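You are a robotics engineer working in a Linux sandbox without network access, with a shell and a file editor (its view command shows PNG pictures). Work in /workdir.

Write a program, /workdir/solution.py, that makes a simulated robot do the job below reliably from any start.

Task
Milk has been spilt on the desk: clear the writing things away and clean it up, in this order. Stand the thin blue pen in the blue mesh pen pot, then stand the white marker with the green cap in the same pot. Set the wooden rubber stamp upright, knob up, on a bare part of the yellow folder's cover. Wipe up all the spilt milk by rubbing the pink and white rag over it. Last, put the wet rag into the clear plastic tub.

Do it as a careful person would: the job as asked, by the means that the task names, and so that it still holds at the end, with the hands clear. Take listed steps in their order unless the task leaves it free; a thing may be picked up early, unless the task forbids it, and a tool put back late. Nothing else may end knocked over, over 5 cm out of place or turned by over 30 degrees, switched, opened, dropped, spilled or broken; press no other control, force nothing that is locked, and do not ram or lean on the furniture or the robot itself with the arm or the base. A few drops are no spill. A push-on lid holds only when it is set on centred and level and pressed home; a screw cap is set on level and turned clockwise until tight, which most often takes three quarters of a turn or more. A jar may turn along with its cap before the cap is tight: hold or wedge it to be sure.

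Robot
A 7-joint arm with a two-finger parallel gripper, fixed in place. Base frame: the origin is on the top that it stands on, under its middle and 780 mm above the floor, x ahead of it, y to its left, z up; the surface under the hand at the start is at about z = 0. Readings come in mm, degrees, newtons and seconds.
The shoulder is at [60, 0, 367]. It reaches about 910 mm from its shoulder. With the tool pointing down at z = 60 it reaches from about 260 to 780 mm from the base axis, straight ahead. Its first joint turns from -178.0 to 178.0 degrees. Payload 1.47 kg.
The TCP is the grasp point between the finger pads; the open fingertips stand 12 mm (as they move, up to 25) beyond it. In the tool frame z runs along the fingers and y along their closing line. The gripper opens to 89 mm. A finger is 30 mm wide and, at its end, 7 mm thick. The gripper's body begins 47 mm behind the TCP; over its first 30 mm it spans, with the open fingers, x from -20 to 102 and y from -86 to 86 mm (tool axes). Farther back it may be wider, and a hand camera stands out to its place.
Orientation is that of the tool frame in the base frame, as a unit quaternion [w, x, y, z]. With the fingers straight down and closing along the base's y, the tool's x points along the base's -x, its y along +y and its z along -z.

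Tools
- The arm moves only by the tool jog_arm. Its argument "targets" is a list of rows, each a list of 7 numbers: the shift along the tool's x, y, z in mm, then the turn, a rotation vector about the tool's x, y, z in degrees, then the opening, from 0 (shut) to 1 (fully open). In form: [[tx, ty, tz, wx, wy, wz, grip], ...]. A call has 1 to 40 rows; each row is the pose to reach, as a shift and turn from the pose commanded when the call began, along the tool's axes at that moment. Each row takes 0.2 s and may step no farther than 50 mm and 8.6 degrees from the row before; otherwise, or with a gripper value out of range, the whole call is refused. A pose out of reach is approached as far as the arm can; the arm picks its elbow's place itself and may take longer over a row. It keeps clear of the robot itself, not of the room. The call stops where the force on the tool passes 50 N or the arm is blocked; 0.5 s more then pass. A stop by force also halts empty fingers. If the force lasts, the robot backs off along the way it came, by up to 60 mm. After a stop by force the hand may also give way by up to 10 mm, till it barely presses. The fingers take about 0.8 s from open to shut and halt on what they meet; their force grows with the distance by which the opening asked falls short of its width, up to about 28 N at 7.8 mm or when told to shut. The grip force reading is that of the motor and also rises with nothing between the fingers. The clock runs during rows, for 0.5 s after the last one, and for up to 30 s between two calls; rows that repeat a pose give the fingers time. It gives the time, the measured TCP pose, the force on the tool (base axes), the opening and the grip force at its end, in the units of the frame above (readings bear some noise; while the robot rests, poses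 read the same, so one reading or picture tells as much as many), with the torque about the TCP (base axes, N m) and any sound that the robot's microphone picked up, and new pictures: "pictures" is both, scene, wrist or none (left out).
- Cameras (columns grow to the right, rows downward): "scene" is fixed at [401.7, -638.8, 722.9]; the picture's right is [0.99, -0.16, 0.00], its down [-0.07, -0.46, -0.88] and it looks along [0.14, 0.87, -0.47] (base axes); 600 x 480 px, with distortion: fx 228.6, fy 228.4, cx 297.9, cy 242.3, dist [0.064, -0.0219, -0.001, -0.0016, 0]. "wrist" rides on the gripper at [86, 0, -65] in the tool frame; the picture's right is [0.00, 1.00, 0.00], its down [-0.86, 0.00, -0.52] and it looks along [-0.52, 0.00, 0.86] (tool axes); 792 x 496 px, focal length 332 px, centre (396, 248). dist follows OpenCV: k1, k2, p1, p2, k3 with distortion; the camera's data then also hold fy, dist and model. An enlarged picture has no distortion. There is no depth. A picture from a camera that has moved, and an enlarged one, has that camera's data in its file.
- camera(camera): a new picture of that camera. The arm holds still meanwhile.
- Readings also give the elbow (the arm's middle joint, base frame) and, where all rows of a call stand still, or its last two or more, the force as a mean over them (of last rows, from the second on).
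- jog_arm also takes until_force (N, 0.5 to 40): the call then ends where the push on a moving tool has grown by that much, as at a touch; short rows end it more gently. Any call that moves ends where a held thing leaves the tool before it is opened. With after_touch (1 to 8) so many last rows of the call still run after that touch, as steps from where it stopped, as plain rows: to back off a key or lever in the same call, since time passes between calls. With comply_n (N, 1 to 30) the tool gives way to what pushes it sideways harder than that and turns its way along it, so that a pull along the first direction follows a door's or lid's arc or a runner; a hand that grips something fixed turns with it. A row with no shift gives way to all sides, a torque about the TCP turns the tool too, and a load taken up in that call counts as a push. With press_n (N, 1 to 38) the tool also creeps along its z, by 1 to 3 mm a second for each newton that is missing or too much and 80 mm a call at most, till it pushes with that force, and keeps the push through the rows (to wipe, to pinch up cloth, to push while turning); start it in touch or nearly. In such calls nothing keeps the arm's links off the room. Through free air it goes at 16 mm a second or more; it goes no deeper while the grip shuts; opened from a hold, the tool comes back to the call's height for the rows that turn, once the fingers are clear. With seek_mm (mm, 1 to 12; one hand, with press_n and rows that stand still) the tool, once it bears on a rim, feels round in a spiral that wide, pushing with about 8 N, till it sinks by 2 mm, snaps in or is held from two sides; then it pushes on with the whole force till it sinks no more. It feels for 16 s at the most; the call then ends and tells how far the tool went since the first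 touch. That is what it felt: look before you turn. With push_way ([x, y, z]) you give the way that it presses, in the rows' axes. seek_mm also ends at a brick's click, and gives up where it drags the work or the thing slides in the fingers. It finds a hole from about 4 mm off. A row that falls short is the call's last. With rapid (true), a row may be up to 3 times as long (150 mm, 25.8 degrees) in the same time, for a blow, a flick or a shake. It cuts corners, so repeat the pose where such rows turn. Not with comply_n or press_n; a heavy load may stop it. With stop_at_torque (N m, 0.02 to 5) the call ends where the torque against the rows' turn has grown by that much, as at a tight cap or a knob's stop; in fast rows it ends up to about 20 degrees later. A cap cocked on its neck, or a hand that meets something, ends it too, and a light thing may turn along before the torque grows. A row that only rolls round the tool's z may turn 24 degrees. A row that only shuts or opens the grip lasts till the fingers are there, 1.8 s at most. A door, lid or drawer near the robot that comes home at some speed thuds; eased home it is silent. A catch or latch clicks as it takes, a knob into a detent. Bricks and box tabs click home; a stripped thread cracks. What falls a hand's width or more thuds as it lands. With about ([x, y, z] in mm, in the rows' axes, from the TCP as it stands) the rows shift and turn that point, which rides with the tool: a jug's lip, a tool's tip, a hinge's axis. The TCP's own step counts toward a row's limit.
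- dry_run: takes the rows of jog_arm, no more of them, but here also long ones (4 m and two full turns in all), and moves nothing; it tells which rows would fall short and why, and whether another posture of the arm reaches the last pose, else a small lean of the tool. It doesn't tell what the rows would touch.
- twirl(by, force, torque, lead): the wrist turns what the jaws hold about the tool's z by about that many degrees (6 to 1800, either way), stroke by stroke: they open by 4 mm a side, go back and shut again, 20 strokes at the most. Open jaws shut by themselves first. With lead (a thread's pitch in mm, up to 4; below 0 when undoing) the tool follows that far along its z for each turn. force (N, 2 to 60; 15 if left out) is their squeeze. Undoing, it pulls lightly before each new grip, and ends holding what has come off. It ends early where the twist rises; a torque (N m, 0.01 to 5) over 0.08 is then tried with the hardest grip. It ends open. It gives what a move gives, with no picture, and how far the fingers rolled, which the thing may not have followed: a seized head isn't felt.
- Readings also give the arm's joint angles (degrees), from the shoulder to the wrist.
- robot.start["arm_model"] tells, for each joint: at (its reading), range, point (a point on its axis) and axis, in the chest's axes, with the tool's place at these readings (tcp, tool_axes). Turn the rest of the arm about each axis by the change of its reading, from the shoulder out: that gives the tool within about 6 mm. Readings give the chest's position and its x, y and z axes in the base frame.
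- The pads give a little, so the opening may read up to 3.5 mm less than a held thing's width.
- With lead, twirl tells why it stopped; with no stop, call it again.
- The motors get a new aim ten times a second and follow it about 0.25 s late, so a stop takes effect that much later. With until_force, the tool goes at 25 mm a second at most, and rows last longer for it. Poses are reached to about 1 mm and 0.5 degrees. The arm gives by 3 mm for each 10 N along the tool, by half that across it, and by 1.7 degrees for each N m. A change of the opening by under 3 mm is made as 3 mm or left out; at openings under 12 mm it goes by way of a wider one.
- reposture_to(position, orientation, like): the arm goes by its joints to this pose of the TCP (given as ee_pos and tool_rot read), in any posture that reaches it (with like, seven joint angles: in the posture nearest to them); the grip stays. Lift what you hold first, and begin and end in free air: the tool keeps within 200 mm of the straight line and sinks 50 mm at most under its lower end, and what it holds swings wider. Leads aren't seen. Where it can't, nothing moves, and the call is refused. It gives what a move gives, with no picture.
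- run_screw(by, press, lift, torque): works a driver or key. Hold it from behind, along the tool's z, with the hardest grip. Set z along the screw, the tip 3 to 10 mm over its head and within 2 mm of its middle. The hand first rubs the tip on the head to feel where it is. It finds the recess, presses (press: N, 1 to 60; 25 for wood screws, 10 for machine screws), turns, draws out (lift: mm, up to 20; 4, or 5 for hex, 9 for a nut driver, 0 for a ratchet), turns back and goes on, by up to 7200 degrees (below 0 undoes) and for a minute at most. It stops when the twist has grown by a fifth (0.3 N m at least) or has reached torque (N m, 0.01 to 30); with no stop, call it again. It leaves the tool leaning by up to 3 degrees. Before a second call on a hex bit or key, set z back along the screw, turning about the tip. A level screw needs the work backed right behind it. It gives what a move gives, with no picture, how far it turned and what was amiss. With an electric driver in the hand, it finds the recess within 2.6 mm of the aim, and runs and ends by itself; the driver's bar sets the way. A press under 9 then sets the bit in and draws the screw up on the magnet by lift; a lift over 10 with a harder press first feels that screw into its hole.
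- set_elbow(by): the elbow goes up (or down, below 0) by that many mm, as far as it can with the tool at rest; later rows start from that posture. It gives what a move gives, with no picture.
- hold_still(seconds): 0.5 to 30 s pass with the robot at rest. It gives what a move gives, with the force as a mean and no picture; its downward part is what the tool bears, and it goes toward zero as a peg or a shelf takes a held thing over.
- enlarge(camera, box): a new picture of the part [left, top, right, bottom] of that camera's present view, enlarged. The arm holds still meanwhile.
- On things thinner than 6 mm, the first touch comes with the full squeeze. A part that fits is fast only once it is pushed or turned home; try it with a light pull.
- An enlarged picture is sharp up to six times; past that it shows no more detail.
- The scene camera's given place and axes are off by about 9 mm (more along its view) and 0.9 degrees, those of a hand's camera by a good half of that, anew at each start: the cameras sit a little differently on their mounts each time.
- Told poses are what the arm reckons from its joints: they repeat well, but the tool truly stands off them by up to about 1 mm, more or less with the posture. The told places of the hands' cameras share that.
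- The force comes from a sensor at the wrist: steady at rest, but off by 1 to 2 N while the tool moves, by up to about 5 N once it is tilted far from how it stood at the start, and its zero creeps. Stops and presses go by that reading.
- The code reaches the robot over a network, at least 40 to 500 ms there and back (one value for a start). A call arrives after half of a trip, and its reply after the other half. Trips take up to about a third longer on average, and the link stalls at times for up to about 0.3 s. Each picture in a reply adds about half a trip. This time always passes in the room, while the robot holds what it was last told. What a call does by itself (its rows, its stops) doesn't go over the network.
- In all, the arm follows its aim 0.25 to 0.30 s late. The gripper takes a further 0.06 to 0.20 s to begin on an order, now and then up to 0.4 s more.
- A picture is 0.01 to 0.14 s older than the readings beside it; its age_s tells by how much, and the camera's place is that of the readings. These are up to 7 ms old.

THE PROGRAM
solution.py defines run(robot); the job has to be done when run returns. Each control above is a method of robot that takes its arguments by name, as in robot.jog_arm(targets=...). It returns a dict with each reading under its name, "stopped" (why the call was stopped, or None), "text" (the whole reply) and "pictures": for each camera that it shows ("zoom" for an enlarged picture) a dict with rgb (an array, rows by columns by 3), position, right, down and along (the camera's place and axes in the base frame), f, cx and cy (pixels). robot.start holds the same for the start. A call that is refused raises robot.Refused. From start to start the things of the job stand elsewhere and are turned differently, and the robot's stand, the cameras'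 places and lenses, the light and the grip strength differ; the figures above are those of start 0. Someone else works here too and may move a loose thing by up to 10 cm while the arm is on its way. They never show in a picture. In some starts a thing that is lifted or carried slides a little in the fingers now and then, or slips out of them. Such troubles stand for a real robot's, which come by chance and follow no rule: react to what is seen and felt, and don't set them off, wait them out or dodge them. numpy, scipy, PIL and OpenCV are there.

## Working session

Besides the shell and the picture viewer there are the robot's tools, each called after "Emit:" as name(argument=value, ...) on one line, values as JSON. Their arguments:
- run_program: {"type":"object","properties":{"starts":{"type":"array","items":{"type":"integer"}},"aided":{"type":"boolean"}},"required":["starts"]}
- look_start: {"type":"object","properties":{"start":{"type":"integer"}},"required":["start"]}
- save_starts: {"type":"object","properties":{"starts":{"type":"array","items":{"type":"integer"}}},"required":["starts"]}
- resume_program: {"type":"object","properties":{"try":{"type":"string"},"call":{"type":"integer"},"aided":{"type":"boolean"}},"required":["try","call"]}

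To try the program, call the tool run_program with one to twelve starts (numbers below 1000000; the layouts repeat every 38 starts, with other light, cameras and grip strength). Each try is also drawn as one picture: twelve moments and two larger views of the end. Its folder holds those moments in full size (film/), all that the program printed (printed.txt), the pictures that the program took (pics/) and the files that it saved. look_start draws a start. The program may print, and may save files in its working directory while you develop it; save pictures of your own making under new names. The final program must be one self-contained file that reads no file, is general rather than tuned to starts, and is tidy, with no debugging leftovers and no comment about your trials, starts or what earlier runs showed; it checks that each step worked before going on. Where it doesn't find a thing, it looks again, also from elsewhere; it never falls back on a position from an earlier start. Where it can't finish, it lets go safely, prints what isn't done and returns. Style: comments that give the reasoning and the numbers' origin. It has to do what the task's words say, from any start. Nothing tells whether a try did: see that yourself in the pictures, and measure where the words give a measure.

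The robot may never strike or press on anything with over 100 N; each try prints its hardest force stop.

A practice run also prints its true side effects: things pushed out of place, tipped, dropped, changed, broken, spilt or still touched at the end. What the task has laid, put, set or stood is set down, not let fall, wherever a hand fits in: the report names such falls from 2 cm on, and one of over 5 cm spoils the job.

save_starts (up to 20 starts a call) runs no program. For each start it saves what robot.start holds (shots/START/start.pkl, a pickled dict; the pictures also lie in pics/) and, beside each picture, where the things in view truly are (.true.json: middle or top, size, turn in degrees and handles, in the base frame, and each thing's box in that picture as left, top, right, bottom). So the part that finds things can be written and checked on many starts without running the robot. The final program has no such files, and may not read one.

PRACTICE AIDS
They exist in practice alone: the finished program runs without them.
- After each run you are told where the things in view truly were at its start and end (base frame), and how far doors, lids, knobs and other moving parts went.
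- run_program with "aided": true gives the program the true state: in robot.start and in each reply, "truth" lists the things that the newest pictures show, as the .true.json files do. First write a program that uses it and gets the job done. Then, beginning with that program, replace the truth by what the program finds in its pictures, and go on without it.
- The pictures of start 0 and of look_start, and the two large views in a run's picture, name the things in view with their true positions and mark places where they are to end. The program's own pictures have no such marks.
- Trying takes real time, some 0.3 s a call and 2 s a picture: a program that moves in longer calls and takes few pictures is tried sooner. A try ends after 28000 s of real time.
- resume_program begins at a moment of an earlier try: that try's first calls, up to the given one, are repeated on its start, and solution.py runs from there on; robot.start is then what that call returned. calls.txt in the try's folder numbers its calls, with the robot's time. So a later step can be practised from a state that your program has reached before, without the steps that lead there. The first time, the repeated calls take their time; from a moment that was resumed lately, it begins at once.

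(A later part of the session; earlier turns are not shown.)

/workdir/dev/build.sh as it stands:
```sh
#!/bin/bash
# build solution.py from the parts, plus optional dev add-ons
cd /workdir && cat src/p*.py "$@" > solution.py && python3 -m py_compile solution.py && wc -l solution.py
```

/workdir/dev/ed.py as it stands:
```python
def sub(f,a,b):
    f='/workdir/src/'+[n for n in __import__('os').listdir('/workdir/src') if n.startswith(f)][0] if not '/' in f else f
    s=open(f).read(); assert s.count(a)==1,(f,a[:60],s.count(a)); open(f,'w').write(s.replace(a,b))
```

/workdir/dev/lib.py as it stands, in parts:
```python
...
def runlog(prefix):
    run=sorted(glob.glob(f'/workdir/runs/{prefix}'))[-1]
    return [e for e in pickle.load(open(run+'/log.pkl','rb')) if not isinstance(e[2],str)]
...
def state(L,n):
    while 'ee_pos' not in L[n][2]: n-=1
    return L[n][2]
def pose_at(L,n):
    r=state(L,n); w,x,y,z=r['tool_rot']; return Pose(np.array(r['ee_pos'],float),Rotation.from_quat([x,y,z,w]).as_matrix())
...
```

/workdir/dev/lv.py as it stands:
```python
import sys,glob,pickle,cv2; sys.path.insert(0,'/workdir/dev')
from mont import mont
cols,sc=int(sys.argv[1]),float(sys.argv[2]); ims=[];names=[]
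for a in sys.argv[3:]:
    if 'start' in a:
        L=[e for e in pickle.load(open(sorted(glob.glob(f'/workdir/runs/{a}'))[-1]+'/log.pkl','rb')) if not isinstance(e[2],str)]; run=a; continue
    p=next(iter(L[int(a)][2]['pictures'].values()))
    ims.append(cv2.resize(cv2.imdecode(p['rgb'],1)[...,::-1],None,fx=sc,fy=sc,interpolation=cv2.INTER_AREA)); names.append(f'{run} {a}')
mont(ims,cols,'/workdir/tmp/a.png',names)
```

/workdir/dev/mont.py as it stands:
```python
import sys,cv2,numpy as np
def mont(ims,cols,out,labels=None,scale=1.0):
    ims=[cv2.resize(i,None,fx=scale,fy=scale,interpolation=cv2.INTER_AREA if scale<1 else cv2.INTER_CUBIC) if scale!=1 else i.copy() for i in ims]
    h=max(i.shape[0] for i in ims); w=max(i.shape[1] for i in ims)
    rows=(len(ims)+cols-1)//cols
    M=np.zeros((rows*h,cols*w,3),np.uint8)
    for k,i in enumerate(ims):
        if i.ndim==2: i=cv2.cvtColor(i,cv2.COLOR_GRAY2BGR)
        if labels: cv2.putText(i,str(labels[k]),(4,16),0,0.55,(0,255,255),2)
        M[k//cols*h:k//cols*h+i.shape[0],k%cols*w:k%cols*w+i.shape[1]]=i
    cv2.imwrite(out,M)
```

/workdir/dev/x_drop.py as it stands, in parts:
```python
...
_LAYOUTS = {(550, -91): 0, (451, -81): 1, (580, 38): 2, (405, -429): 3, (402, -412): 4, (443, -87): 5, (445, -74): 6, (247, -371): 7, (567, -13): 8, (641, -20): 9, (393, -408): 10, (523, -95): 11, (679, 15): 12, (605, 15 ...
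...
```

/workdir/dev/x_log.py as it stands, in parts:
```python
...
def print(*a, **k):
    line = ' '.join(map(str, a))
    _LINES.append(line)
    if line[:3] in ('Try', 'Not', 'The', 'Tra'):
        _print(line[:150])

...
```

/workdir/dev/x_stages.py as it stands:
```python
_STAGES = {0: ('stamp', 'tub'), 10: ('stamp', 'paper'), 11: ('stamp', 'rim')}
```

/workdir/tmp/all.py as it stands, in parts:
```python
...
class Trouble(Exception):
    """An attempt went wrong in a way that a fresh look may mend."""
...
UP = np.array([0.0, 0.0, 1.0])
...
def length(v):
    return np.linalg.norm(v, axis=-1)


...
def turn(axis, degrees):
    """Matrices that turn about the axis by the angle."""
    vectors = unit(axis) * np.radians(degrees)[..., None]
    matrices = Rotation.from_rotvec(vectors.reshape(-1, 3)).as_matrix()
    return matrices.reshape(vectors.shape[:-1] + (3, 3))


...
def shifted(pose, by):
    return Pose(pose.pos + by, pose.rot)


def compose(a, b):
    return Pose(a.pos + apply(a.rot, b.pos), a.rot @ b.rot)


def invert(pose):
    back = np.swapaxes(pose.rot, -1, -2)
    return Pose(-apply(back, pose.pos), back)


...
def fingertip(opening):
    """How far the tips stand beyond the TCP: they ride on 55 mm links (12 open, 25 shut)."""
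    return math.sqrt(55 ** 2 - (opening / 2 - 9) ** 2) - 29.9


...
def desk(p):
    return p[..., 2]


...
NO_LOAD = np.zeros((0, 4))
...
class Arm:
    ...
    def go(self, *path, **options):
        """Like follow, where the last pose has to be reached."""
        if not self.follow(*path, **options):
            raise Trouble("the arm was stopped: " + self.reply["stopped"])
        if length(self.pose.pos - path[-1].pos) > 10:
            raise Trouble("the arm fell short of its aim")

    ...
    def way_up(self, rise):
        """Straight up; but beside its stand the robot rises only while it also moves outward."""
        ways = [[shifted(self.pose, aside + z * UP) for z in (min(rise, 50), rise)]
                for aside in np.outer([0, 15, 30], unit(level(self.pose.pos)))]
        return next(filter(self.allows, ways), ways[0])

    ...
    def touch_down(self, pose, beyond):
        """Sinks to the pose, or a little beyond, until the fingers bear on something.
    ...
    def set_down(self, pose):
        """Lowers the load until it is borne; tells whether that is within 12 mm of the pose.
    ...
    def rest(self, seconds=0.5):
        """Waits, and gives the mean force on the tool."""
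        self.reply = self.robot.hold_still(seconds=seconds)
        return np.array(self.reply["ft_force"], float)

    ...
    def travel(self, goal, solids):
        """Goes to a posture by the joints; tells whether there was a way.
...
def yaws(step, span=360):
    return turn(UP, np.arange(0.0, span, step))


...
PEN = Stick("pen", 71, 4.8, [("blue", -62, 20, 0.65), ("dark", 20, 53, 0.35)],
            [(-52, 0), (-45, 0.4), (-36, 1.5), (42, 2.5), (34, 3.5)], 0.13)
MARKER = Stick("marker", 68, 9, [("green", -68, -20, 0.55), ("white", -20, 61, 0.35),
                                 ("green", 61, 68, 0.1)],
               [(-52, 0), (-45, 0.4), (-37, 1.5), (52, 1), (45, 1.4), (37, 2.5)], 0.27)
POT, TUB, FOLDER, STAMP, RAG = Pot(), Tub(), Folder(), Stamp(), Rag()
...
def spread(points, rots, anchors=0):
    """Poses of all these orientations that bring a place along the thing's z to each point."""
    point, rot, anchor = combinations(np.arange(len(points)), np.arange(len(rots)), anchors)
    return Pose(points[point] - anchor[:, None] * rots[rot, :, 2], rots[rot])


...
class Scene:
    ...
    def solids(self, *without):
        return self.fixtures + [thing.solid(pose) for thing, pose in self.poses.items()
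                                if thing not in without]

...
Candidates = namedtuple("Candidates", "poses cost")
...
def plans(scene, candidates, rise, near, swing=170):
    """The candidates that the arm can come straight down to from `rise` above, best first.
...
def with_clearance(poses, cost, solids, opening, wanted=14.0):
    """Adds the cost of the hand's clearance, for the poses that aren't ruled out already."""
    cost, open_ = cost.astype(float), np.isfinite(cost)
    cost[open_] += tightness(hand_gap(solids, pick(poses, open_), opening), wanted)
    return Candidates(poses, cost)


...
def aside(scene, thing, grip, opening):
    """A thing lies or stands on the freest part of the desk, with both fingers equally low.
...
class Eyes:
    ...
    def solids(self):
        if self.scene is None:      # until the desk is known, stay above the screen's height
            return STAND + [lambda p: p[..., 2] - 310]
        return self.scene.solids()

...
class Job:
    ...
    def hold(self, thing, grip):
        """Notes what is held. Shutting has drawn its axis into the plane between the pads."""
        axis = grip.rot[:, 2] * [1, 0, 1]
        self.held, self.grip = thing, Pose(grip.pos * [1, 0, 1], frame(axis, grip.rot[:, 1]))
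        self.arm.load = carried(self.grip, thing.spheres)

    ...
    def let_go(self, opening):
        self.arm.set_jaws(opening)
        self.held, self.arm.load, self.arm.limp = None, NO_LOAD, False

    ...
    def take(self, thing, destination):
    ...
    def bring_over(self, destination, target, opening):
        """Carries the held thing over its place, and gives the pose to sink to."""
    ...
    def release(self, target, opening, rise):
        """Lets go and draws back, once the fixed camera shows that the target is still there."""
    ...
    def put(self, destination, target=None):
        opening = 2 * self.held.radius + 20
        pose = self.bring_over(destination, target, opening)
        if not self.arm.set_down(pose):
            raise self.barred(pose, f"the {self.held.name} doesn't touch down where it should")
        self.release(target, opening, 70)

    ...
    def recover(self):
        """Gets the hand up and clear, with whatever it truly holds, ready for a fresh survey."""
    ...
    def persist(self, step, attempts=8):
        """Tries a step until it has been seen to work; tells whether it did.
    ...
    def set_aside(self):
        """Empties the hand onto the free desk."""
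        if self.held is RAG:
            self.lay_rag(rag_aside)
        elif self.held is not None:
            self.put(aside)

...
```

```bash
cd /workdir && awk '/LAID/{f=1} f' runs/037_start343/log.txt | grep -v "camera\|enlarge\|repostu\|fit pot\|fit tub\|fit pen\|fit marker\|milk" | cut -c1-170 | head -60; echo ......; awk '/LAID/{f=1} f' runs/037_start355/log.txt | grep -v "camera\|enlarge\|repostu\|fit pot\|fit tub\|fit pen\|fit marker\|milk\|jog_arm 4 \|hold_st" | cut -c1-170 | head -90
```

```text
LAID; now [90] 62
== survey stamp
      TRUTH rubber stamp [357.0, 85.0, 315.0] -> [507.0, 179.0, 443.0]
      TRUTH rubber stamp [507.0, 178.0, 443.0] -> [648.0, 143.0, 311.0]
      TRUTH rubber stamp [648.0, 143.0, 311.0] -> [613.0, -117.0, 278.0]
      TRUTH rubber stamp [613.0, -117.0, 278.0] -> [472.0, 98.0, 293.0]
      TRUTH rubber stamp [472.0, 98.0, 293.0] -> [403.0, -67.0, 313.0]
      TRUTH rubber stamp [403.0, -67.0, 313.0] -> [354.0, 85.0, 317.0]
== put  folder
  159 dry_run 
      TRUTH rubber stamp [354.0, 85.0, 316.0] -> [675.0, 316.0, 119.0]
  160 t194 jog_arm 21  [681.9 301.3 131.3] F[-0.3  0.3 -0.7] w29.7  
      grip stamp [11.4  0.  33.1] z[-0.5, -0.0, -0.87] [(0.22, 0.8), (0.06, 0.32)] truth [-5.7  5.  18.9]
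  163 t196 jog_arm 1  [682.2 302.3 132.5] F[ 0.1  0.1 -0.2] w29.7  
      TRUTH rubber stamp [675.0, 317.0, 121.0] -> [675.0, 317.0, 93.0]
  164 t198 jog_arm 6 {'until_force': 5} [682.5 302.4 104.9] F[-0.2  0.4 -0.3] w29.7  
  165 t199 hold_st  {'seconds': 1.0} [682.4 302.2 104.8] F[-0.3  0.4 -0.3] w29.7  
  166 t201 jog_arm 4  [682.5 302.6 103.7] F[-0.3  0.1 -0.4] w29.7  
  167 t202 jog_arm 4  [682.5 302.6 103.6] F[-0.2  0.4 -0.2] w29.7  
  168 t204 jog_arm 4  [682.3 302.4 102.4] F[-0.3  0.4  0. ] w29.7  
  169 t205 jog_arm 4  [682.2 302.4 102.3] F[-0.1  0.2 -0.5] w29.7  
  170 t206 jog_arm 4  [682.2 302.6 101.7] F[-0.3  0.4 -0.1] w29.7  
  171 t208 jog_arm 4  [682.2 302.7 101.4] F[-0.4 -0.1 -0.5] w29.7  
  172 t209 jog_arm 4  [682.1 302.3 101. ] F[ 0.   0.  -0.4] w29.7  
  173 t211 jog_arm 4  [682.1 302.4 100.7] F[-0.2  0.1 -0.2] w29.7  
  174 t212 jog_arm 4  [681.9 302.6  99.3] F[-0.2  0.  -0.3] w29.7  
  175 t213 jog_arm 4  [681.8 302.5  99.3] F[ 0.   0.2 -0.3] w29.7  
  176 t215 jog_arm 4  [681.8 302.5  99.3] F[-0.4  0.2 -0.3] w29.7  
  177 t216 jog_arm 4  [682.  302.7  98.3] F[-0.3  0.2 -0.2] w29.7  
  178 t218 jog_arm 4  [682.  302.7  98.3] F[-0.4  0.3 -0.5] w29.7  
  179 t219 jog_arm 4  [681.7 302.6  96.9] F[-0.3  0.  -0.6] w29.7  
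  180 t220 jog_arm 4  [681.7 302.6  96.9] F[-0.2  0.1 -0.4] w29.7  
  181 t222 jog_arm 4  [681.7 302.6  96.9] F[-0.3  0.1 -0.1] w29.7  
  182 t223 jog_arm 4  [682.  302.6  95.7] F[-0.1  0.1 -0.3] w29.7  
  183 t225 jog_arm 4  [682.  302.6  95.7] F[-0.3  0.3 -0.6] w29.7  
  184 t226 jog_arm 4  [681.9 302.7  94.4] F[-0.1  0.1 -0.5] w29.7  
  185 t228 jog_arm 4  [681.9 302.7  94.4] F[-0.4  0.3 -0.4] w29.7  
  186 t229 jog_arm 4  [681.8 302.7  93.4] F[-0.1  0.1 -0.4] w29.7  
  187 t230 jog_arm 4  [681.8 302.7  93.3] F[-0.3  0.4 -0.6] w29.7  
  188 t232 jog_arm 4  [681.8 302.7  93.3] F[-0.3  0.  -0.6] w29.7  
  189 t233 jog_arm 4  [681.4 301.8  92.1] F[-0.1  0.6 -0.3] w29.7  
  190 t235 jog_arm 4  [681.4 301.8  92.1] F[-0.2  0.2 -0.3] w29.7  
  191 t236 jog_arm 4  [681.7 301.8  91.1] F[-0.4  0.2 -0.2] w29.7  
  192 t237 jog_arm 4  [681.7 301.8  91.1] F[-0.2  0.3 -0.5] w29.7  
  193 t239 jog_arm 4  [681.6 301.8  89.8] F[-0.3  0.3 -0.3] w29.7  
  194 t240 jog_arm 4  [681.6 301.8  89.8] F[-0.6  0.1  0. ] w29.7  
  195 t242 jog_arm 4  [681.6 301.8  89.8] F[-0.2  0.2 -0.3] w29.7  
  196 t243 jog_arm 4  [681.4 301.9  88.7] F[-0.2  0.3 -0.1] w29.7  
  197 t244 jog_arm 4  [681.4 301.9  88.6] F[-0.3  0.3 -0.2] w29.7  
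  198 t246 jog_arm 4  [681.5 301.9  87.4] F[-0.3  0.1 -0.4] w29.7  
  199 t247 jog_arm 4  [681.4 301.9  87.4] F[-0.8 -0.1  0. ] w29.7  
  200 t249 jog_arm 4  [682.4 301.8  86.6] F[-0.3  0.2 -0.1] w29.7  
  201 t250 jog_arm 4  [682.3 301.9  86.4] F[-0.3  0.4 -0.1] w29.7  
  202 t252 jog_arm 4  [682.  301.6  85.8] F[-0.4  0.4 -0.1] w29.7  
  203 t253 jog_arm 4  [682.  301.7  85.3] F[-0.3  0.2 -0.3] w29.7  
  204 t254 jog_arm 4  [681.7 302.   85. ] F[-0.5  0.1 -0.7] w29.7  
  205 t256 jog_arm 4  [681.6 302.   84.7] F[-0.3  0.2 -0.4] w29.7  
  206 t257 jog_arm 4  [681.8 301.8  83.6] F[-0.5  0.3 -0.4] w29.7  
  207 t259 jog_arm 4  [681.8 301.9  83.5] F[-0.3  0.1 -0.2] w29.7  
  208 t260 jog_arm 4  [681.7 301.9  82.5] F[-0.4  0.3 -0.2] w29.7  
......
LAID; now [120] 50
== survey stamp
      TRUTH rubber stamp [352.0, 81.0, 318.0] -> [504.0, 170.0, 443.0]
      TRUTH rubber stamp [504.0, 169.0, 442.0] -> [644.0, 134.0, 310.0]
      TRUTH rubber stamp [644.0, 134.0, 310.0] -> [612.0, -128.0, 277.0]
      TRUTH rubber stamp [612.0, -129.0, 277.0] -> [468.0, 92.0, 294.0]
      TRUTH rubber stamp [468.0, 92.0, 293.0] -> [398.0, -73.0, 315.0]
      TRUTH rubber stamp [398.0, -73.0, 315.0] -> [351.0, 81.0, 319.0]
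== put  folder
  159 dry_run 
      TRUTH rubber stamp [351.0, 81.0, 319.0] -> [701.0, 317.0, 124.0]
  160 t226 jog_arm 25  [698.7 299.3 131.3] F[-0.1 -0.2 -0.5] w29.6  
      grip stamp [10.9  0.  32.6] z[-0.5, -0.0, -0.87] [(0.2, 0.8), (0.14, 0.27)] truth [-9.6  3.7 17. ]
  163 t228 jog_arm 1  [699.9 300.2 132.1] F[-0.1 -0.5 -0.6] w29.6  
      TRUTH rubber stamp [702.0, 318.0, 124.0] -> [700.0, 319.0, 96.0]
  164 t230 jog_arm 6 {'until_force': 5} [697.7 301.  104.1] F[ 0.2 -0.2 -0.4] w29.6  
Trying again: the stamp doesn't touch down where it should
== recover 
  217 dry_run 
      TRUTH rubber stamp [699.0, 319.0, 72.0] -> [698.0, 318.0, 281.0]
  218 t315 jog_arm 12  [696.2 300.3 289.9] F[ 0.4 -0.6 -0.6] w29.6  
== survey stamp
      TRUTH rubber stamp [698.0, 318.0, 281.0] -> [502.0, 169.0, 442.0]
      TRUTH rubber stamp [502.0, 169.0, 442.0] -> [643.0, 134.0, 310.0]
      TRUTH rubber stamp [643.0, 134.0, 310.0] -> [611.0, -130.0, 277.0]
      TRUTH rubber stamp [611.0, -130.0, 277.0] -> [469.0, 92.0, 293.0]
      TRUTH rubber stamp [469.0, 92.0, 293.0] -> [398.0, -73.0, 314.0]
      TRUTH rubber stamp [399.0, -73.0, 314.0] -> [351.0, 81.0, 319.0]
== put  folder
      TRUTH rubber stamp [351.0, 81.0, 319.0] -> [735.0, 303.0, 120.0]
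  235 dry_run 
      grip stamp [10.9  0.  32.6] z[-0.5, -0.0, -0.87] [(0.35, 0.8), (0.22, 0.32)] truth [-8.6  4.9 16.4]
  238 t344 jog_arm 1  [722.9 312.4 133. ] F[ 0.   0.  -0.5] w29.6  
      TRUTH rubber stamp [736.0, 304.0, 121.0] -> [735.0, 304.0, 93.0]
  239 t347 jog_arm 6 {'until_force': 5} [721.7 312.6 104.6] F[-0.1  0.3 -0.4] w29.6  
      TRUTH rubber stamp [734.0, 305.0, 91.0] -> [744.0, 289.0, 59.0]
  245 t355 jog_arm 1  [721.3 313.3 103.1] F[ 0.1 -0.1  0. ] w51.2  
  246 t357 jog_arm 6  [721.8 312.3 173. ] F[0.5 0.1 0. ] w51.2  
  247 t359 jog_arm 1  [721.6 312.3 174. ] F[ 0.   0.  -0.3] w88.8  
      fit stamp 3v 0.71 at [744.6 287.7  55.7] z[-0.02, -0.1, 0.99] err [ 0.6 -1.3 -3.3] 0.8s
Trying again: the stamp isn't seen where it belongs
== recover 
  254 t368 jog_arm 1  [662.7 208.7 222.2] F[ 0.4  0.2 -0.1] w88.8  
== survey 
      fit stamp 6v 0.68 at [745.  288.4  55.7] z[-0.02, -0.1, 0.99] err [ 1.  -0.6 -3.3] 1.5s
== take stamp 
== choose_grip stamp 
Trying again: the stamp can't be reached
== recover 
  270 t391 jog_arm 1  [361.2  89.2 333.6] F[0.7 0.1 0.1] w88.8  
== survey 
      fit stamp 6v 0.71 at [744.2 289.   55.7] z[-0.02, -0.1, 0.99] err [ 0.2 -0.  -3.3] 1.5s
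== take stamp 
== choose_grip stamp 
      cost 2.3 opening 53.0 tilt 37 joints [ 32.  61.   0.  62. -45.  53. 105.]
  286 t414 jog_arm 1  [361.   89.4 333.4] F[ 0.5 -0.1 -0.1] w52.8  
  288 dry_run 
  291 t421 jog_arm 2 {'until_force': 5} [737.6 291.1 143.4] F[0.  0.2 0. ] w52.8  
  295 t426 jog_arm 11 {'until_force': 5} [737.6 291.7  93.5] F[0.2 0.  0.3] w52.8  
  296 t428 jog_arm 5 {'until_force': 3.5} [737.9 291.3  88.1] F[-0.1 -0.1  0.2] w52.8  
  298 t430 jog_arm 1  [737.8 291.3  88.1] F[-0.1  0.   0.4] w30.8  
  299 dry_run 
      TRUTH rubber stamp [744.0, 288.0, 59.0] -> [744.0, 289.0, 115.0]
      grip stamp [-14.3  -0.   29.8] z[0.64, -0.0, -0.77] [(0.63, 0.68), (0.35, 0.33)] truth [-12.4  -0.3  28.3]
== put  folder
  303 dry_run 
      TRUTH rubber stamp [744.0, 289.0, 114.0] -> [727.0, 308.0, 101.0]
  304 t436 jog_arm 3  [722.1 311.8 130.8] F[-0.2  0.  -0.4] w30.8  
      grip stamp [-14.3  -0.   29.8] z[0.64, -0.0, -0.77] [(0.64, 0.68), (0.35, 0.34)] truth [-12.7   0.1  27.5]
  307 t439 jog_arm 1  [720.5 313.3 129.9] F[ 0.2 -0.1 -0.6] w30.8  
      TRUTH rubber stamp [726.0, 310.0, 100.0] -> [726.0, 309.0, 74.0]
  308 t440 jog_arm 6 {'until_force': 5} [720.1 312.6 103.6] F[-0.2 -0.4 -0.1] w30.8  
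  336 t483 jog_arm 1  [720.8 312.7  91.1] F[0.3 0.3 0.1] w51.6  
  337 t485 jog_arm 6  [720.8 313.6 161.3] F[-0.1 -0.3 -0.2] w51.6  
  338 t486 jog_arm 1  [720.7 313.4 161.3] F[-0.2 -0.2 -0.1] w88.4  
      fit stamp 3v 0.75 at [724.6 307.8  58.1] z[-0.02, -0.1, 0.99] err [-0.4 -1.2 -2.9] 0.9s
The steps: True
cpu 49.151722445000004
```

```bash
cd /workdir && sed -n 66,92p dev/x_log.py; awk '/== take/{f=1} /LAID/{f=0} f' runs/037_start343/log.txt | grep -v "camera\|enlarge\|fit pot\|fit tub\|fit pen\|fit marker\|milk\|jog_arm 4 \|hold_st" | cut -c1-150 | head -40; cat > tmp/q.py <<'E'
import sys; sys.path.insert(0,'dev')
from lib import *
for run in ('037_start343','037_start355','037_start345'):
    L=runlog(run); last=None; print(run)
    for n,e in enumerate(L[:250]):
        for t in e[2].get('truth') or []:
            if t['name']=='rubber stamp' and state(L,n)['gripper_width']<35 and e[0] in('camera','enlarge'):
                P=pose_at(L,n); c=(t['centre']-P.pos)@P.rot; k=(np.array(t['handles'][0])-P.pos)@P.rot
                if last is None or length(c-last)>2.5: print('  ',n,'centre',c.round(),'handle',k.round(),'tilt',t.get('tilt'),'w',state(L,n)['gripper_width']); last=c
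E
python tmp/q.py
```

```text
_moved = Scene.has_moved
def _logged_moved(self, thing, close, fixed):
    out = _moved(self, thing, close, fixed)
    if out:
        text = ''
        if thing is not FOLDER:
            pose = pick(self.poses[thing], None)
            text = f"{[(round(float(score(thing, pose, [v])[0]), 2), round(float(share_in_view(thing, pose, v)[0]), 2)) for v in close + fixed]} change {[round(float(change_since(thing, pose, v, self.earlier[thing])[0]), 2) for v in fixed if self.earlier.get(thing)]}"
            t = _TRUTH.get(_NAMES[thing][0])
            text += f" err {_centre(thing, self.poses[thing]) - t['centre']}" if t else ''
        print(f"      MOVED {thing.name} {text}")
    return out
Scene.has_moved = _logged_moved

_measure = Job.measure_grip
def _logged_measure(self, views):
    before = self.grip
    _measure(self, views)
    if self.held is RAG: return
    thing, tool = self.held, self.arm.pose
    t = _TRUTH.get(_NAMES[thing][0])
    views = [v.showing_load() for v in views]
    self.scene.prepare(thing, views)
    P = pick(compose(tool, self.grip), None)
    each = [(score(thing, P, [v]), share_in_view(thing, P, v)) for v in views]
    print(f"      grip {thing.name} {_centre(thing, self.grip)} z{np.round(self.grip.rot[:, 2], 2).tolist()} {[(round(float(a[0]), 2), round(float(b[0]), 2)) for a, b in each]}" + (f" truth {(t['centre'] - tool.pos) @ tool.rot}" if t else '') + (f' REGRIP from {_centre(thing, before)}' if before is not self.grip else ''))
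Job.measure_grip = _logged_measure
== take stamp 
== choose_grip stamp 
      cost 0.1 opening 53.0 tilt 30 joints [ 11.  -4.  -0. 161. -15.  52. -12.]
   20 t32 jog_arm 1  [360.1  94.  334. ] F[ 0.   0.2 -0.2] w52.8  
   21 t34 repostu   [252.4   0.1 184.3] F[ 0.2  0.2 -0.4] w52.8  
   22 dry_run 
   25 t38 jog_arm 2 {'until_force': 5} [252.7  -0.1 128.2] F[ 0.   0.1 -0.2] w52.8  
   29 t42 jog_arm 11 {'until_force': 5} [253.1   0.3  77.4] F[0.  0.1 0.1] w52.8  
   30 t44 jog_arm 5 {'until_force': 3.5} [252.5   0.3  73.2] F[ 0.   0.  -0.2] w52.8  
   32 t46 jog_arm 1  [252.5   0.4  73.4] F[-0.2  0.3  0.5] w31.1  
   33 dry_run 
      TRUTH rubber stamp [248.0, -3.0, 39.0] -> [248.0, -3.0, 94.0]
      grip stamp [11.4  0.  33.1] z[-0.5, -0.0, -0.87] [(0.42, 0.8), (0.45, 0.33)] truth [11.5 -0.4 32.5]
== put 
Trying again: the stamp can't be put down as it was held
== recover 
   37 dry_run 
      TRUTH rubber stamp [247.0, -3.0, 94.0] -> [248.0, -2.0, 255.0]
   38 t51 jog_arm 10  [252.3   0.9 289.7] F[ 0.1 -0.1 -0.5] w31.1  
== survey stamp
      TRUTH rubber stamp [248.0, -2.0, 255.0] -> [521.0, 192.0, 438.0]
   39 t52 repostu   [498.5 179.2 461.7] F[ 0.2  0.3 -0.7] w31.1  
      TRUTH rubber stamp [521.0, 192.0, 438.0] -> [666.0, 151.0, 307.0]
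   41 t54 repostu   [639.1 147.2 328.5] F[ 0.   0.2 -0.8] w31.1  
      TRUTH rubber stamp [666.0, 150.0, 307.0] -> [606.0, -97.0, 277.0]
   44 t58 repostu   [ 608.7 -125.6  295.9] F[-0.4  0.4 -0.3] w31.1  
      TRUTH rubber stamp [606.0, -97.0, 277.0] -> [491.0, 105.0, 284.0]
   46 t62 repostu   [470.8 106.1 311.4] F[ 0.2  0.3 -0.5] w31.1  
      TRUTH rubber stamp [492.0, 105.0, 284.0] -> [419.0, -57.0, 301.0]
   49 t64 repostu   [408.3 -66.  332.7] F[ 0.1  0.  -0.4] w31.1  
      TRUTH rubber stamp [419.0, -57.0, 301.0] -> [368.0, 90.0, 300.0]
   51 t66 repostu   [360.3  94.8 333.2] F[ 0.   0.4 -0.4] w31.1  
== put 
Trying again: the stamp can't be put down as it was held
== recover 
== survey stamp
      TRUTH rubber stamp [368.0, 90.0, 300.0] -> [520.0, 191.0, 438.0]
   54 t70 repostu   [498.2 179.1 462.5] F[-0.1  0.3 -0.4] w31.1  
      TRUTH rubber stamp [520.0, 191.0, 438.0] -> [664.0, 150.0, 306.0]
   56 t71 repostu   [638.2 146.9 328.6] F[ 0.   0.4 -0.4] w31.1  
037_start343
   35 centre [12.  0. 32.] handle [ 1.  0. 13.] tilt 0 w 31.1
   50 centre [10.  0. 33.] handle [ 1.  0. 13.] tilt 31 w 31.1
   60 centre [ 8.  1. 34.] handle [ 1. -0. 13.] tilt 58 w 31.1
   88 centre [ 6.  2. 34.] handle [ 0. -0. 12.] tilt 49 w 30.8
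   97 centre [ 4.  5. 31.] handle [-1. -0. 10.] tilt 25 w 30.1
   112 centre [ 1.  6. 24.] handle [-4.  1.  3.] tilt 26 w 30.1
   137 centre [-2.  6. 20.] handle [-6. -0. -2.] tilt 35 w 29.7
   150 centre [-6.  5. 19.] handle [-7.  0. -3.] tilt 44 w 29.7
   233 centre [-7.  5. 17.] handle [-8. -1. -5.] tilt 23 w 29.7
   236 centre [-1.  5. 16.] handle [-2. -1. -5.] tilt 26 w 29.7
037_start355
   35 centre [11.  0. 33.] handle [ 0.  0. 14.] tilt 0 w 30.8
   42 centre [ 8.  1. 33.] handle [-1.  1. 14.] tilt 55 w 30.8
   62 centre [ 6.  0. 35.] handle [-1. -0. 14.] tilt 39 w 31.2
   85 centre [ 4.  1. 34.] handle [-2. -0. 13.] tilt 43 w 31.2
   102 centre [ 2.  4. 33.] handle [-2. -0. 13.] tilt 45 w 30.4
   107 centre [-5.  6. 23.] handle [-3.  0.  2.] tilt 28 w 30.0
   115 centre [-5.  6. 20.] handle [-3. -0. -1.] tilt 28 w 29.6
   122 centre [-7.  5. 17.] handle [-3. -0. -4.] tilt 23 w 29.6
   152 centre [-10.   5.  16.] handle [-6.  1. -4.] tilt 21 w 29.6
   244 centre [-8.  5. 17.] handle [-6. -0. -4.] tilt 36 w 29.6
037_start345
   36 centre [11. -0. 34.] handle [ 0. -0. 15.] tilt 0 w 30.8
   86 centre [ 8.  1. 33.] handle [-2.  1. 14.] tilt 57 w 30.8
   148 centre [ 5.  0. 35.] handle [-5.  1. 15.] tilt 59 w 30.8
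   162 centre [ 7. -2. 38.] handle [-3. -2. 18.] tilt 2 w 30.8
   183 centre [ 6. -0. 35.] handle [-5. -1. 15.] tilt 2 w 30.8
```

```bash
cd /workdir && grep -n "camera\|enlarge" runs/037_start343/log.txt | awk '{print $2,$3}' | sed -n '10,16p;92,100p' | tr '\n' ' '; python dev/lv.py 2 0.7 037_start343 161 162
```

```text
18 camera 19 enlarge 23 camera 24 enlarge 26 camera 27 enlarge 35 camera 220 camera 222 camera 223 enlarge 225 camera 227 camera 228 enlarge 230 camera 232 camera 233 enlarge 
```

View /workdir/tmp/a.png

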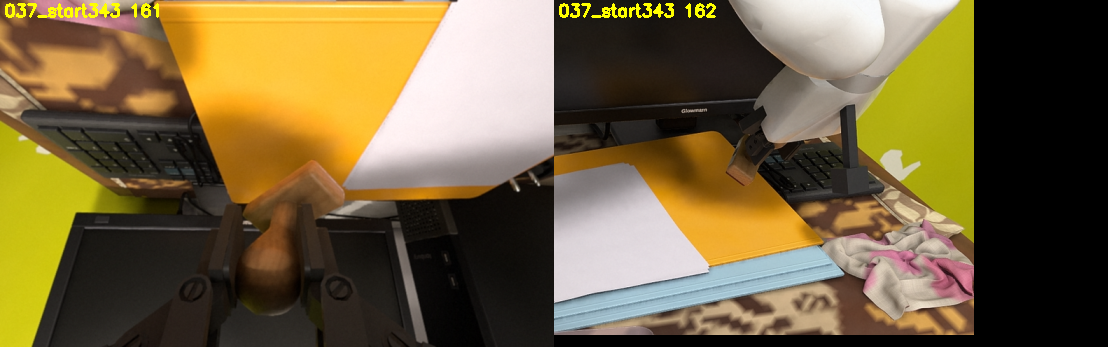

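```bash
cd /workdir && for r in 304 351 348; do echo "#### $r"; awk '/LAID|STAGED/{f=1} f' runs/037_start$r/log.txt | grep "cost\|grip stamp\|Trying\|fit stamp\|until_force\|== put\|MOVED" | cut -c1-150 | head -42; done; sed -i "s/for run in .*/for run in sys.argv[1:]:/; s/L\[:250\]/L/" tmp/q.py; python tmp/q.py 037_start304 037_start351 037_start348
```

```text
#### 304
Trying again: STAGED stamp over tub
      fit stamp 6v 0.66 at [502.2  96.9  43. ] z[0.0, 0.0, 1.0] err [-0.8 -1.1  0. ] 1.4s
== choose_grip stamp 
      cost 0.1 opening 53.0 tilt 30 joints [  2.  29.   0. 113.  27.  61.  34.]
   67 t99 jog_arm 2 {'until_force': 5} [505.9  92.4 132. ] F[0.5 0.  0.4] w52.9  
   71 t104 jog_arm 11 {'until_force': 5} [506.2  91.9  81.2] F[0.4 0.  0.5] w52.9  
   72 t106 jog_arm 5 {'until_force': 3.5} [506.2  91.9  77.3] F[0.3 0.1 0.2] w52.9  
      grip stamp [11.7  0.  33. ] z[-0.5, -0.0, -0.86] [(0.6, 0.8), (0.33, 0.29)] truth [11.6  0.3 33.6]
== put  folder
      grip stamp [11.7  0.  33. ] z[-0.5, -0.0, -0.86] [(0.37, 0.8), (0.5, 0.46)] truth [11.5 -0.1 32.8]
   84 t119 jog_arm 6 {'until_force': 5} [718.6 308.6 105.1] F[ 0.3  0.  -0.2] w30.7  
      fit stamp 3v 0.83 at [718.  316.6  61.5] z[0.01, -0.09, 1.0] err [-1.  -1.4 -0.5] 0.8s
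#### 351
      fit stamp 6v 0.47 at [256.2 -19.2  26.7] z[0.65, 0.76, -0.0] err [-0.8 -4.2 10.7] 1.5s
      fit stamp 3v 0.71 at [255.9 -15.6  15.5] z[0.57, 0.82, 0.0] err [-1.1 -0.6 -0.5] 0.7s
== choose_grip stamp 
      cost 5.5 opening 53.0 tilt 22 joints [ -1.   4.   0. 161.   4.  38. -62.]
   80 t123 jog_arm 3 {'until_force': 5} [276.6   0.8  89.2] F[0.3 0.  0.7] w52.9  
   84 t128 jog_arm 11 {'until_force': 5} [276.4   1.6  38.1] F[-0.2 -0.3  0.8] w52.9  
   85 t130 jog_arm 7 {'until_force': 3.5} [276.    1.8  33.8] F[0.8 0.2 1.2] w52.9 stopped in row 7: the force on the tool changed by as much as was a
      grip stamp [-22.    0.   23.5] z[0.99, 0.0, -0.17] [(0.49, 0.63), (0.51, 0.76)] truth [-20.1   0.   23.2]
== put  folder
      grip stamp [-22.    0.   23.5] z[0.99, 0.0, -0.17] [(0.42, 0.62), (0.44, 0.27)] truth [-20.6   0.5  24.3]
   98 t145 jog_arm 6 {'until_force': 5} [704.8 317.6  96.3] F[ 0.4 -0.1  0.1] w31.4  
      fit stamp 3v 0.81 at [722.2 317.7  63.4] z[-0.0, -0.07, 1.0] err [-1.8 -0.3  1.4] 0.8s
#### 348
      fit stamp 6v 0.62 at [207.7  35.5  16.4] z[1.0, 0.01, -0.0] err [-3.3 -0.5  0.4] 1.1s
== choose_grip stamp 
      cost 9.8 opening 53.0 tilt 27 joints [ 16.  30.  50. 165. 108. -44. -43.]
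  254 t344 jog_arm 1 {'until_force': 5} [217.4  45.3  91.4] F[ 0.1  0.  -0.2] w52.8  
  258 t348 jog_arm 11 {'until_force': 5} [216.8  44.4  40.5] F[ 0.  -0.1  0.1] w52.8  
  259 t350 jog_arm 8 {'until_force': 3.5} [216.6  45.7  35.7] F[ 0.3 -0.5  0.3] w52.8 stopped in row 8: the force on the tool changed by as much as wa
      grip stamp [-12.5   0.   20. ] z[0.99, 0.0, 0.17] [(0.48, 0.66), (0.2, 0.15)] truth [-9.3 -0.2 20.8]
== put  folder
== put 
      grip stamp [-12.5   0.   20. ] z[0.99, 0.0, 0.17] [(0.55, 0.65), (0.0, 0.0)] truth [-9.5  0.5 20.7]
  271 t361 jog_arm 6 {'until_force': 5} [226.   51.   46.3] F[ 0.3 -0.2 -0.6] w31.2  
Trying again: the stamp can't be put down as it was held
      fit stamp 6v 0.58 at [213.3  45.7  17. ] z[0.87, -0.49, -0.0] err [-2.7 -0.3  1. ] 1.4s
      fit stamp 3v 0.66 at [213.   46.5  17. ] z[0.87, -0.49, -0.0] err [-3.   0.5  1. ] 0.7s
== choose_grip stamp 
      cost 2.9 opening 53.0 tilt 46 joints [  6.  19.  -0. 145.   7.  62.  38.]
  328 t443 jog_arm 3 {'until_force': 5} [245.2  40.   93.6] F[ 0.1 -0.1 -0.1] w52.8  
  332 t447 jog_arm 11 {'until_force': 5} [245.7  40.3  42.4] F[ 0.1  0.  -0.1] w52.8  
  333 t450 jog_arm 8 {'until_force': 3.5} [245.2  40.2  37.4] F[ 0.1 -0.3  1.8] w52.8 stopped in row 8: the force on the tool changed by as much as wa
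      grip stamp [-9.   0.  37.6] z[0.76, 0.0, -0.65] [(0.52, 0.66), (0.42, 0.79)] truth [-5.5 -0.5 36.7]
== put  folder
      grip stamp [-9.   0.  37.6] z[0.76, 0.0, -0.65] [(0.45, 0.65), (0.44, 0.45)] truth [-5.9 -3.1 39.4]
  345 t464 jog_arm 6 {'until_force': 5} [633.  288.8  99.4] F[-1.   0.6 -0.3] w30.8  
      fit stamp 3v 0.77 at [646.5 312.1  58.1] z[-0.01, -0.1, 0.99] err [ 0.5 -0.9 -2.9] 1.1s
037_start304
   35 centre [11. -0. 33.] handle [ 0. -0. 14.] tilt 1 w 31.1
037_start351
   37 centre [12. -0. 33.] handle [ 1. -0. 13.] tilt 0 w 30.7
   90 centre [-21.   1.  23.] handle [ 1. -0. 20.] tilt 89 w 31.4
037_start348
   69 centre [12. -1. 32.] handle [ 1. -1. 13.] tilt 0 w 31.2
   177 centre [11. -0. 37.] handle [-7. -1. 23.] tilt 89 w 31.2
   264 centre [-9. -0. 21.] handle [12.  0. 25.] tilt 89 w 31.2
   338 centre [-6. -0. 37.] handle [10. -0. 23.] tilt 89 w 31.2
   342 centre [-6. -2. 39.] handle [10. -1. 24.] tilt 11 w 30.8
```

```bash
cd /workdir && python - <<'E'
import sys; sys.path.insert(0,'/workdir/dev')
from ed import sub
sub('p8','''        self.grip = None
''','''        self.grip = None
        self.misfits = 0        # how often it has failed to touch down since it was taken
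''')
sub('p8','''        self.held, self.arm.load, self.arm.limp = None, NO_LOAD, False
''','''        self.held, self.misfits, self.arm.load, self.arm.limp = None, 0, NO_LOAD, False
''')
sub('p8','''    def put(self, destination, target=None):
        opening = 2 * self.held.radius + 20
        pose = self.bring_over(destination, target, opening)
        if not self.arm.set_down(pose):
            raise''','''    def put(self, destination, target):
        """Sets the held thing down. If that fails twice, it may sit otherwise than is believed."""
        thing, opening = self.held, 2 * self.held.radius + 20
        if self.misfits >= 2:
            self.set_aside()
            raise Trouble(f"the {thing.name} has to be taken anew")
        pose = self.bring_over(destination, target, opening)
        if not self.arm.set_down(pose):
            self.misfits += 1
            raise''')
sub('p8','''f"the {self.held.name} doesn't touch down where it should")''','''f"the {thing.name} doesn't touch down where it should")''')
sub('p9','''        """Empties the hand onto the free desk."""
''','''        """Empties the hand onto the free desk, which it feels for: the load may have shifted."""
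''')
sub('p9','''            self.put(aside)
''','''            opening = 2 * self.held.radius + 20
            self.arm.touch_down(self.bring_over(aside, None, opening), 35)
            self.release(None, opening, 70)
''')
sub('p9','attempts=8','attempts=10')
E
cat > dev/x_lie.py <<'E'


# ---- development add-on: stages a lying stamp, or a wrong belief about a grip ----
_LIE = {3: ([110], 62), 13: ([120], 50), 18: ([90], 50)}
_WRONG = {1: (STAMP, 20), 9: (STAMP, -20), 16: (MARKER, 25), 17: (PEN, -25)}
def _lying_only(scene, thing, grip, opening):
    poses, cost = aside(scene, thing, grip, opening)
    return Candidates(poses, np.where(compose(poses, grip).rot[:, 2, 2] < 0.5, cost, np.inf))
def _once(slants, hold):
    choose = Job.choose_grip
    def once(self, thing, destination):
        STAMP.slants, STAMP.holds = np.array(slants), [(hold, 0)]
        try:
            return choose(self, thing, destination)
        finally:
            Job.choose_grip = choose
            del STAMP.slants, STAMP.holds
    Job.choose_grip = once
def _laid(robot):
    job = Job(robot)
    job.persist(lambda: None)
    scene, arm = job.scene, job.arm
    pot = scene.poses[POT].pos[:2]
    number = _LAYOUTS[min(_LAYOUTS, key=lambda key: length(pot - key))]
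    if number in _WRONG:
        thing, by = _WRONG[number]
        measure = Job.measure_grip
        job.persist(lambda: job.held or job.take(thing, onto_cover if thing is STAMP else into_pot))
        down = -job.grip.rot[:, 2] * (1 if thing is STAMP else -np.sign(job.grip.rot[:, 2] @ (job.grip.pos - [0, 0, fingertip(0)])))
        job.hold(thing, shifted(job.grip, by * down))
        Job.measure_grip = lambda self, views: measure(self, views) if self.grip is not wrong else None
        wrong = job.grip
        print('LAID wrong belief', thing.name, by)
        return print('The steps:', job.persist({STAMP: job.set_stamp, PEN: job.stand_pen, MARKER: job.stand_marker}[thing]))
    _once([50, 60], 62)
    if number in _LIE:
        job.persist(lambda: (job.held or job.take(STAMP, _lying_only), job.put(_lying_only, None)), 2)
        _once(*_LIE[number])
    else:      # tipped over the tub
        job.take(STAMP, _lying_only)
        tub = scene.poses[TUB]
        goals = spread(tub.pos[None] + 85 * UP, yaws(15) @ turn([0, 1, 0], 90.0) @ turn(UP, 90.0), 30)
        plan = plans(scene, with_clearance(compose(goals, invert(job.grip)), np.zeros(24), scene.solids(), 51), 40, arm.joints)[0]
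        arm.go(*arm.way_up(90)); arm.travel(plan.joints, scene.solids()); arm.go(plan.pose)
        job.let_go(60); arm.rest(2.0)
    job.recover()
    print('LAID', _LIE.get(number))
    print('The steps:', job.persist(job.set_stamp))
_run = _laid
E
dev/build.sh dev/x_log.py dev/x_drop.py dev/x_stages.py dev/x_lie.py; python -c "print([(n,n%38) for n in (381,389,396,397,383,393,380,395)])"
```

```text
2624 solution.py
[(381, 1), (389, 9), (396, 16), (397, 17), (383, 3), (393, 13), (380, 0), (395, 15)]
```

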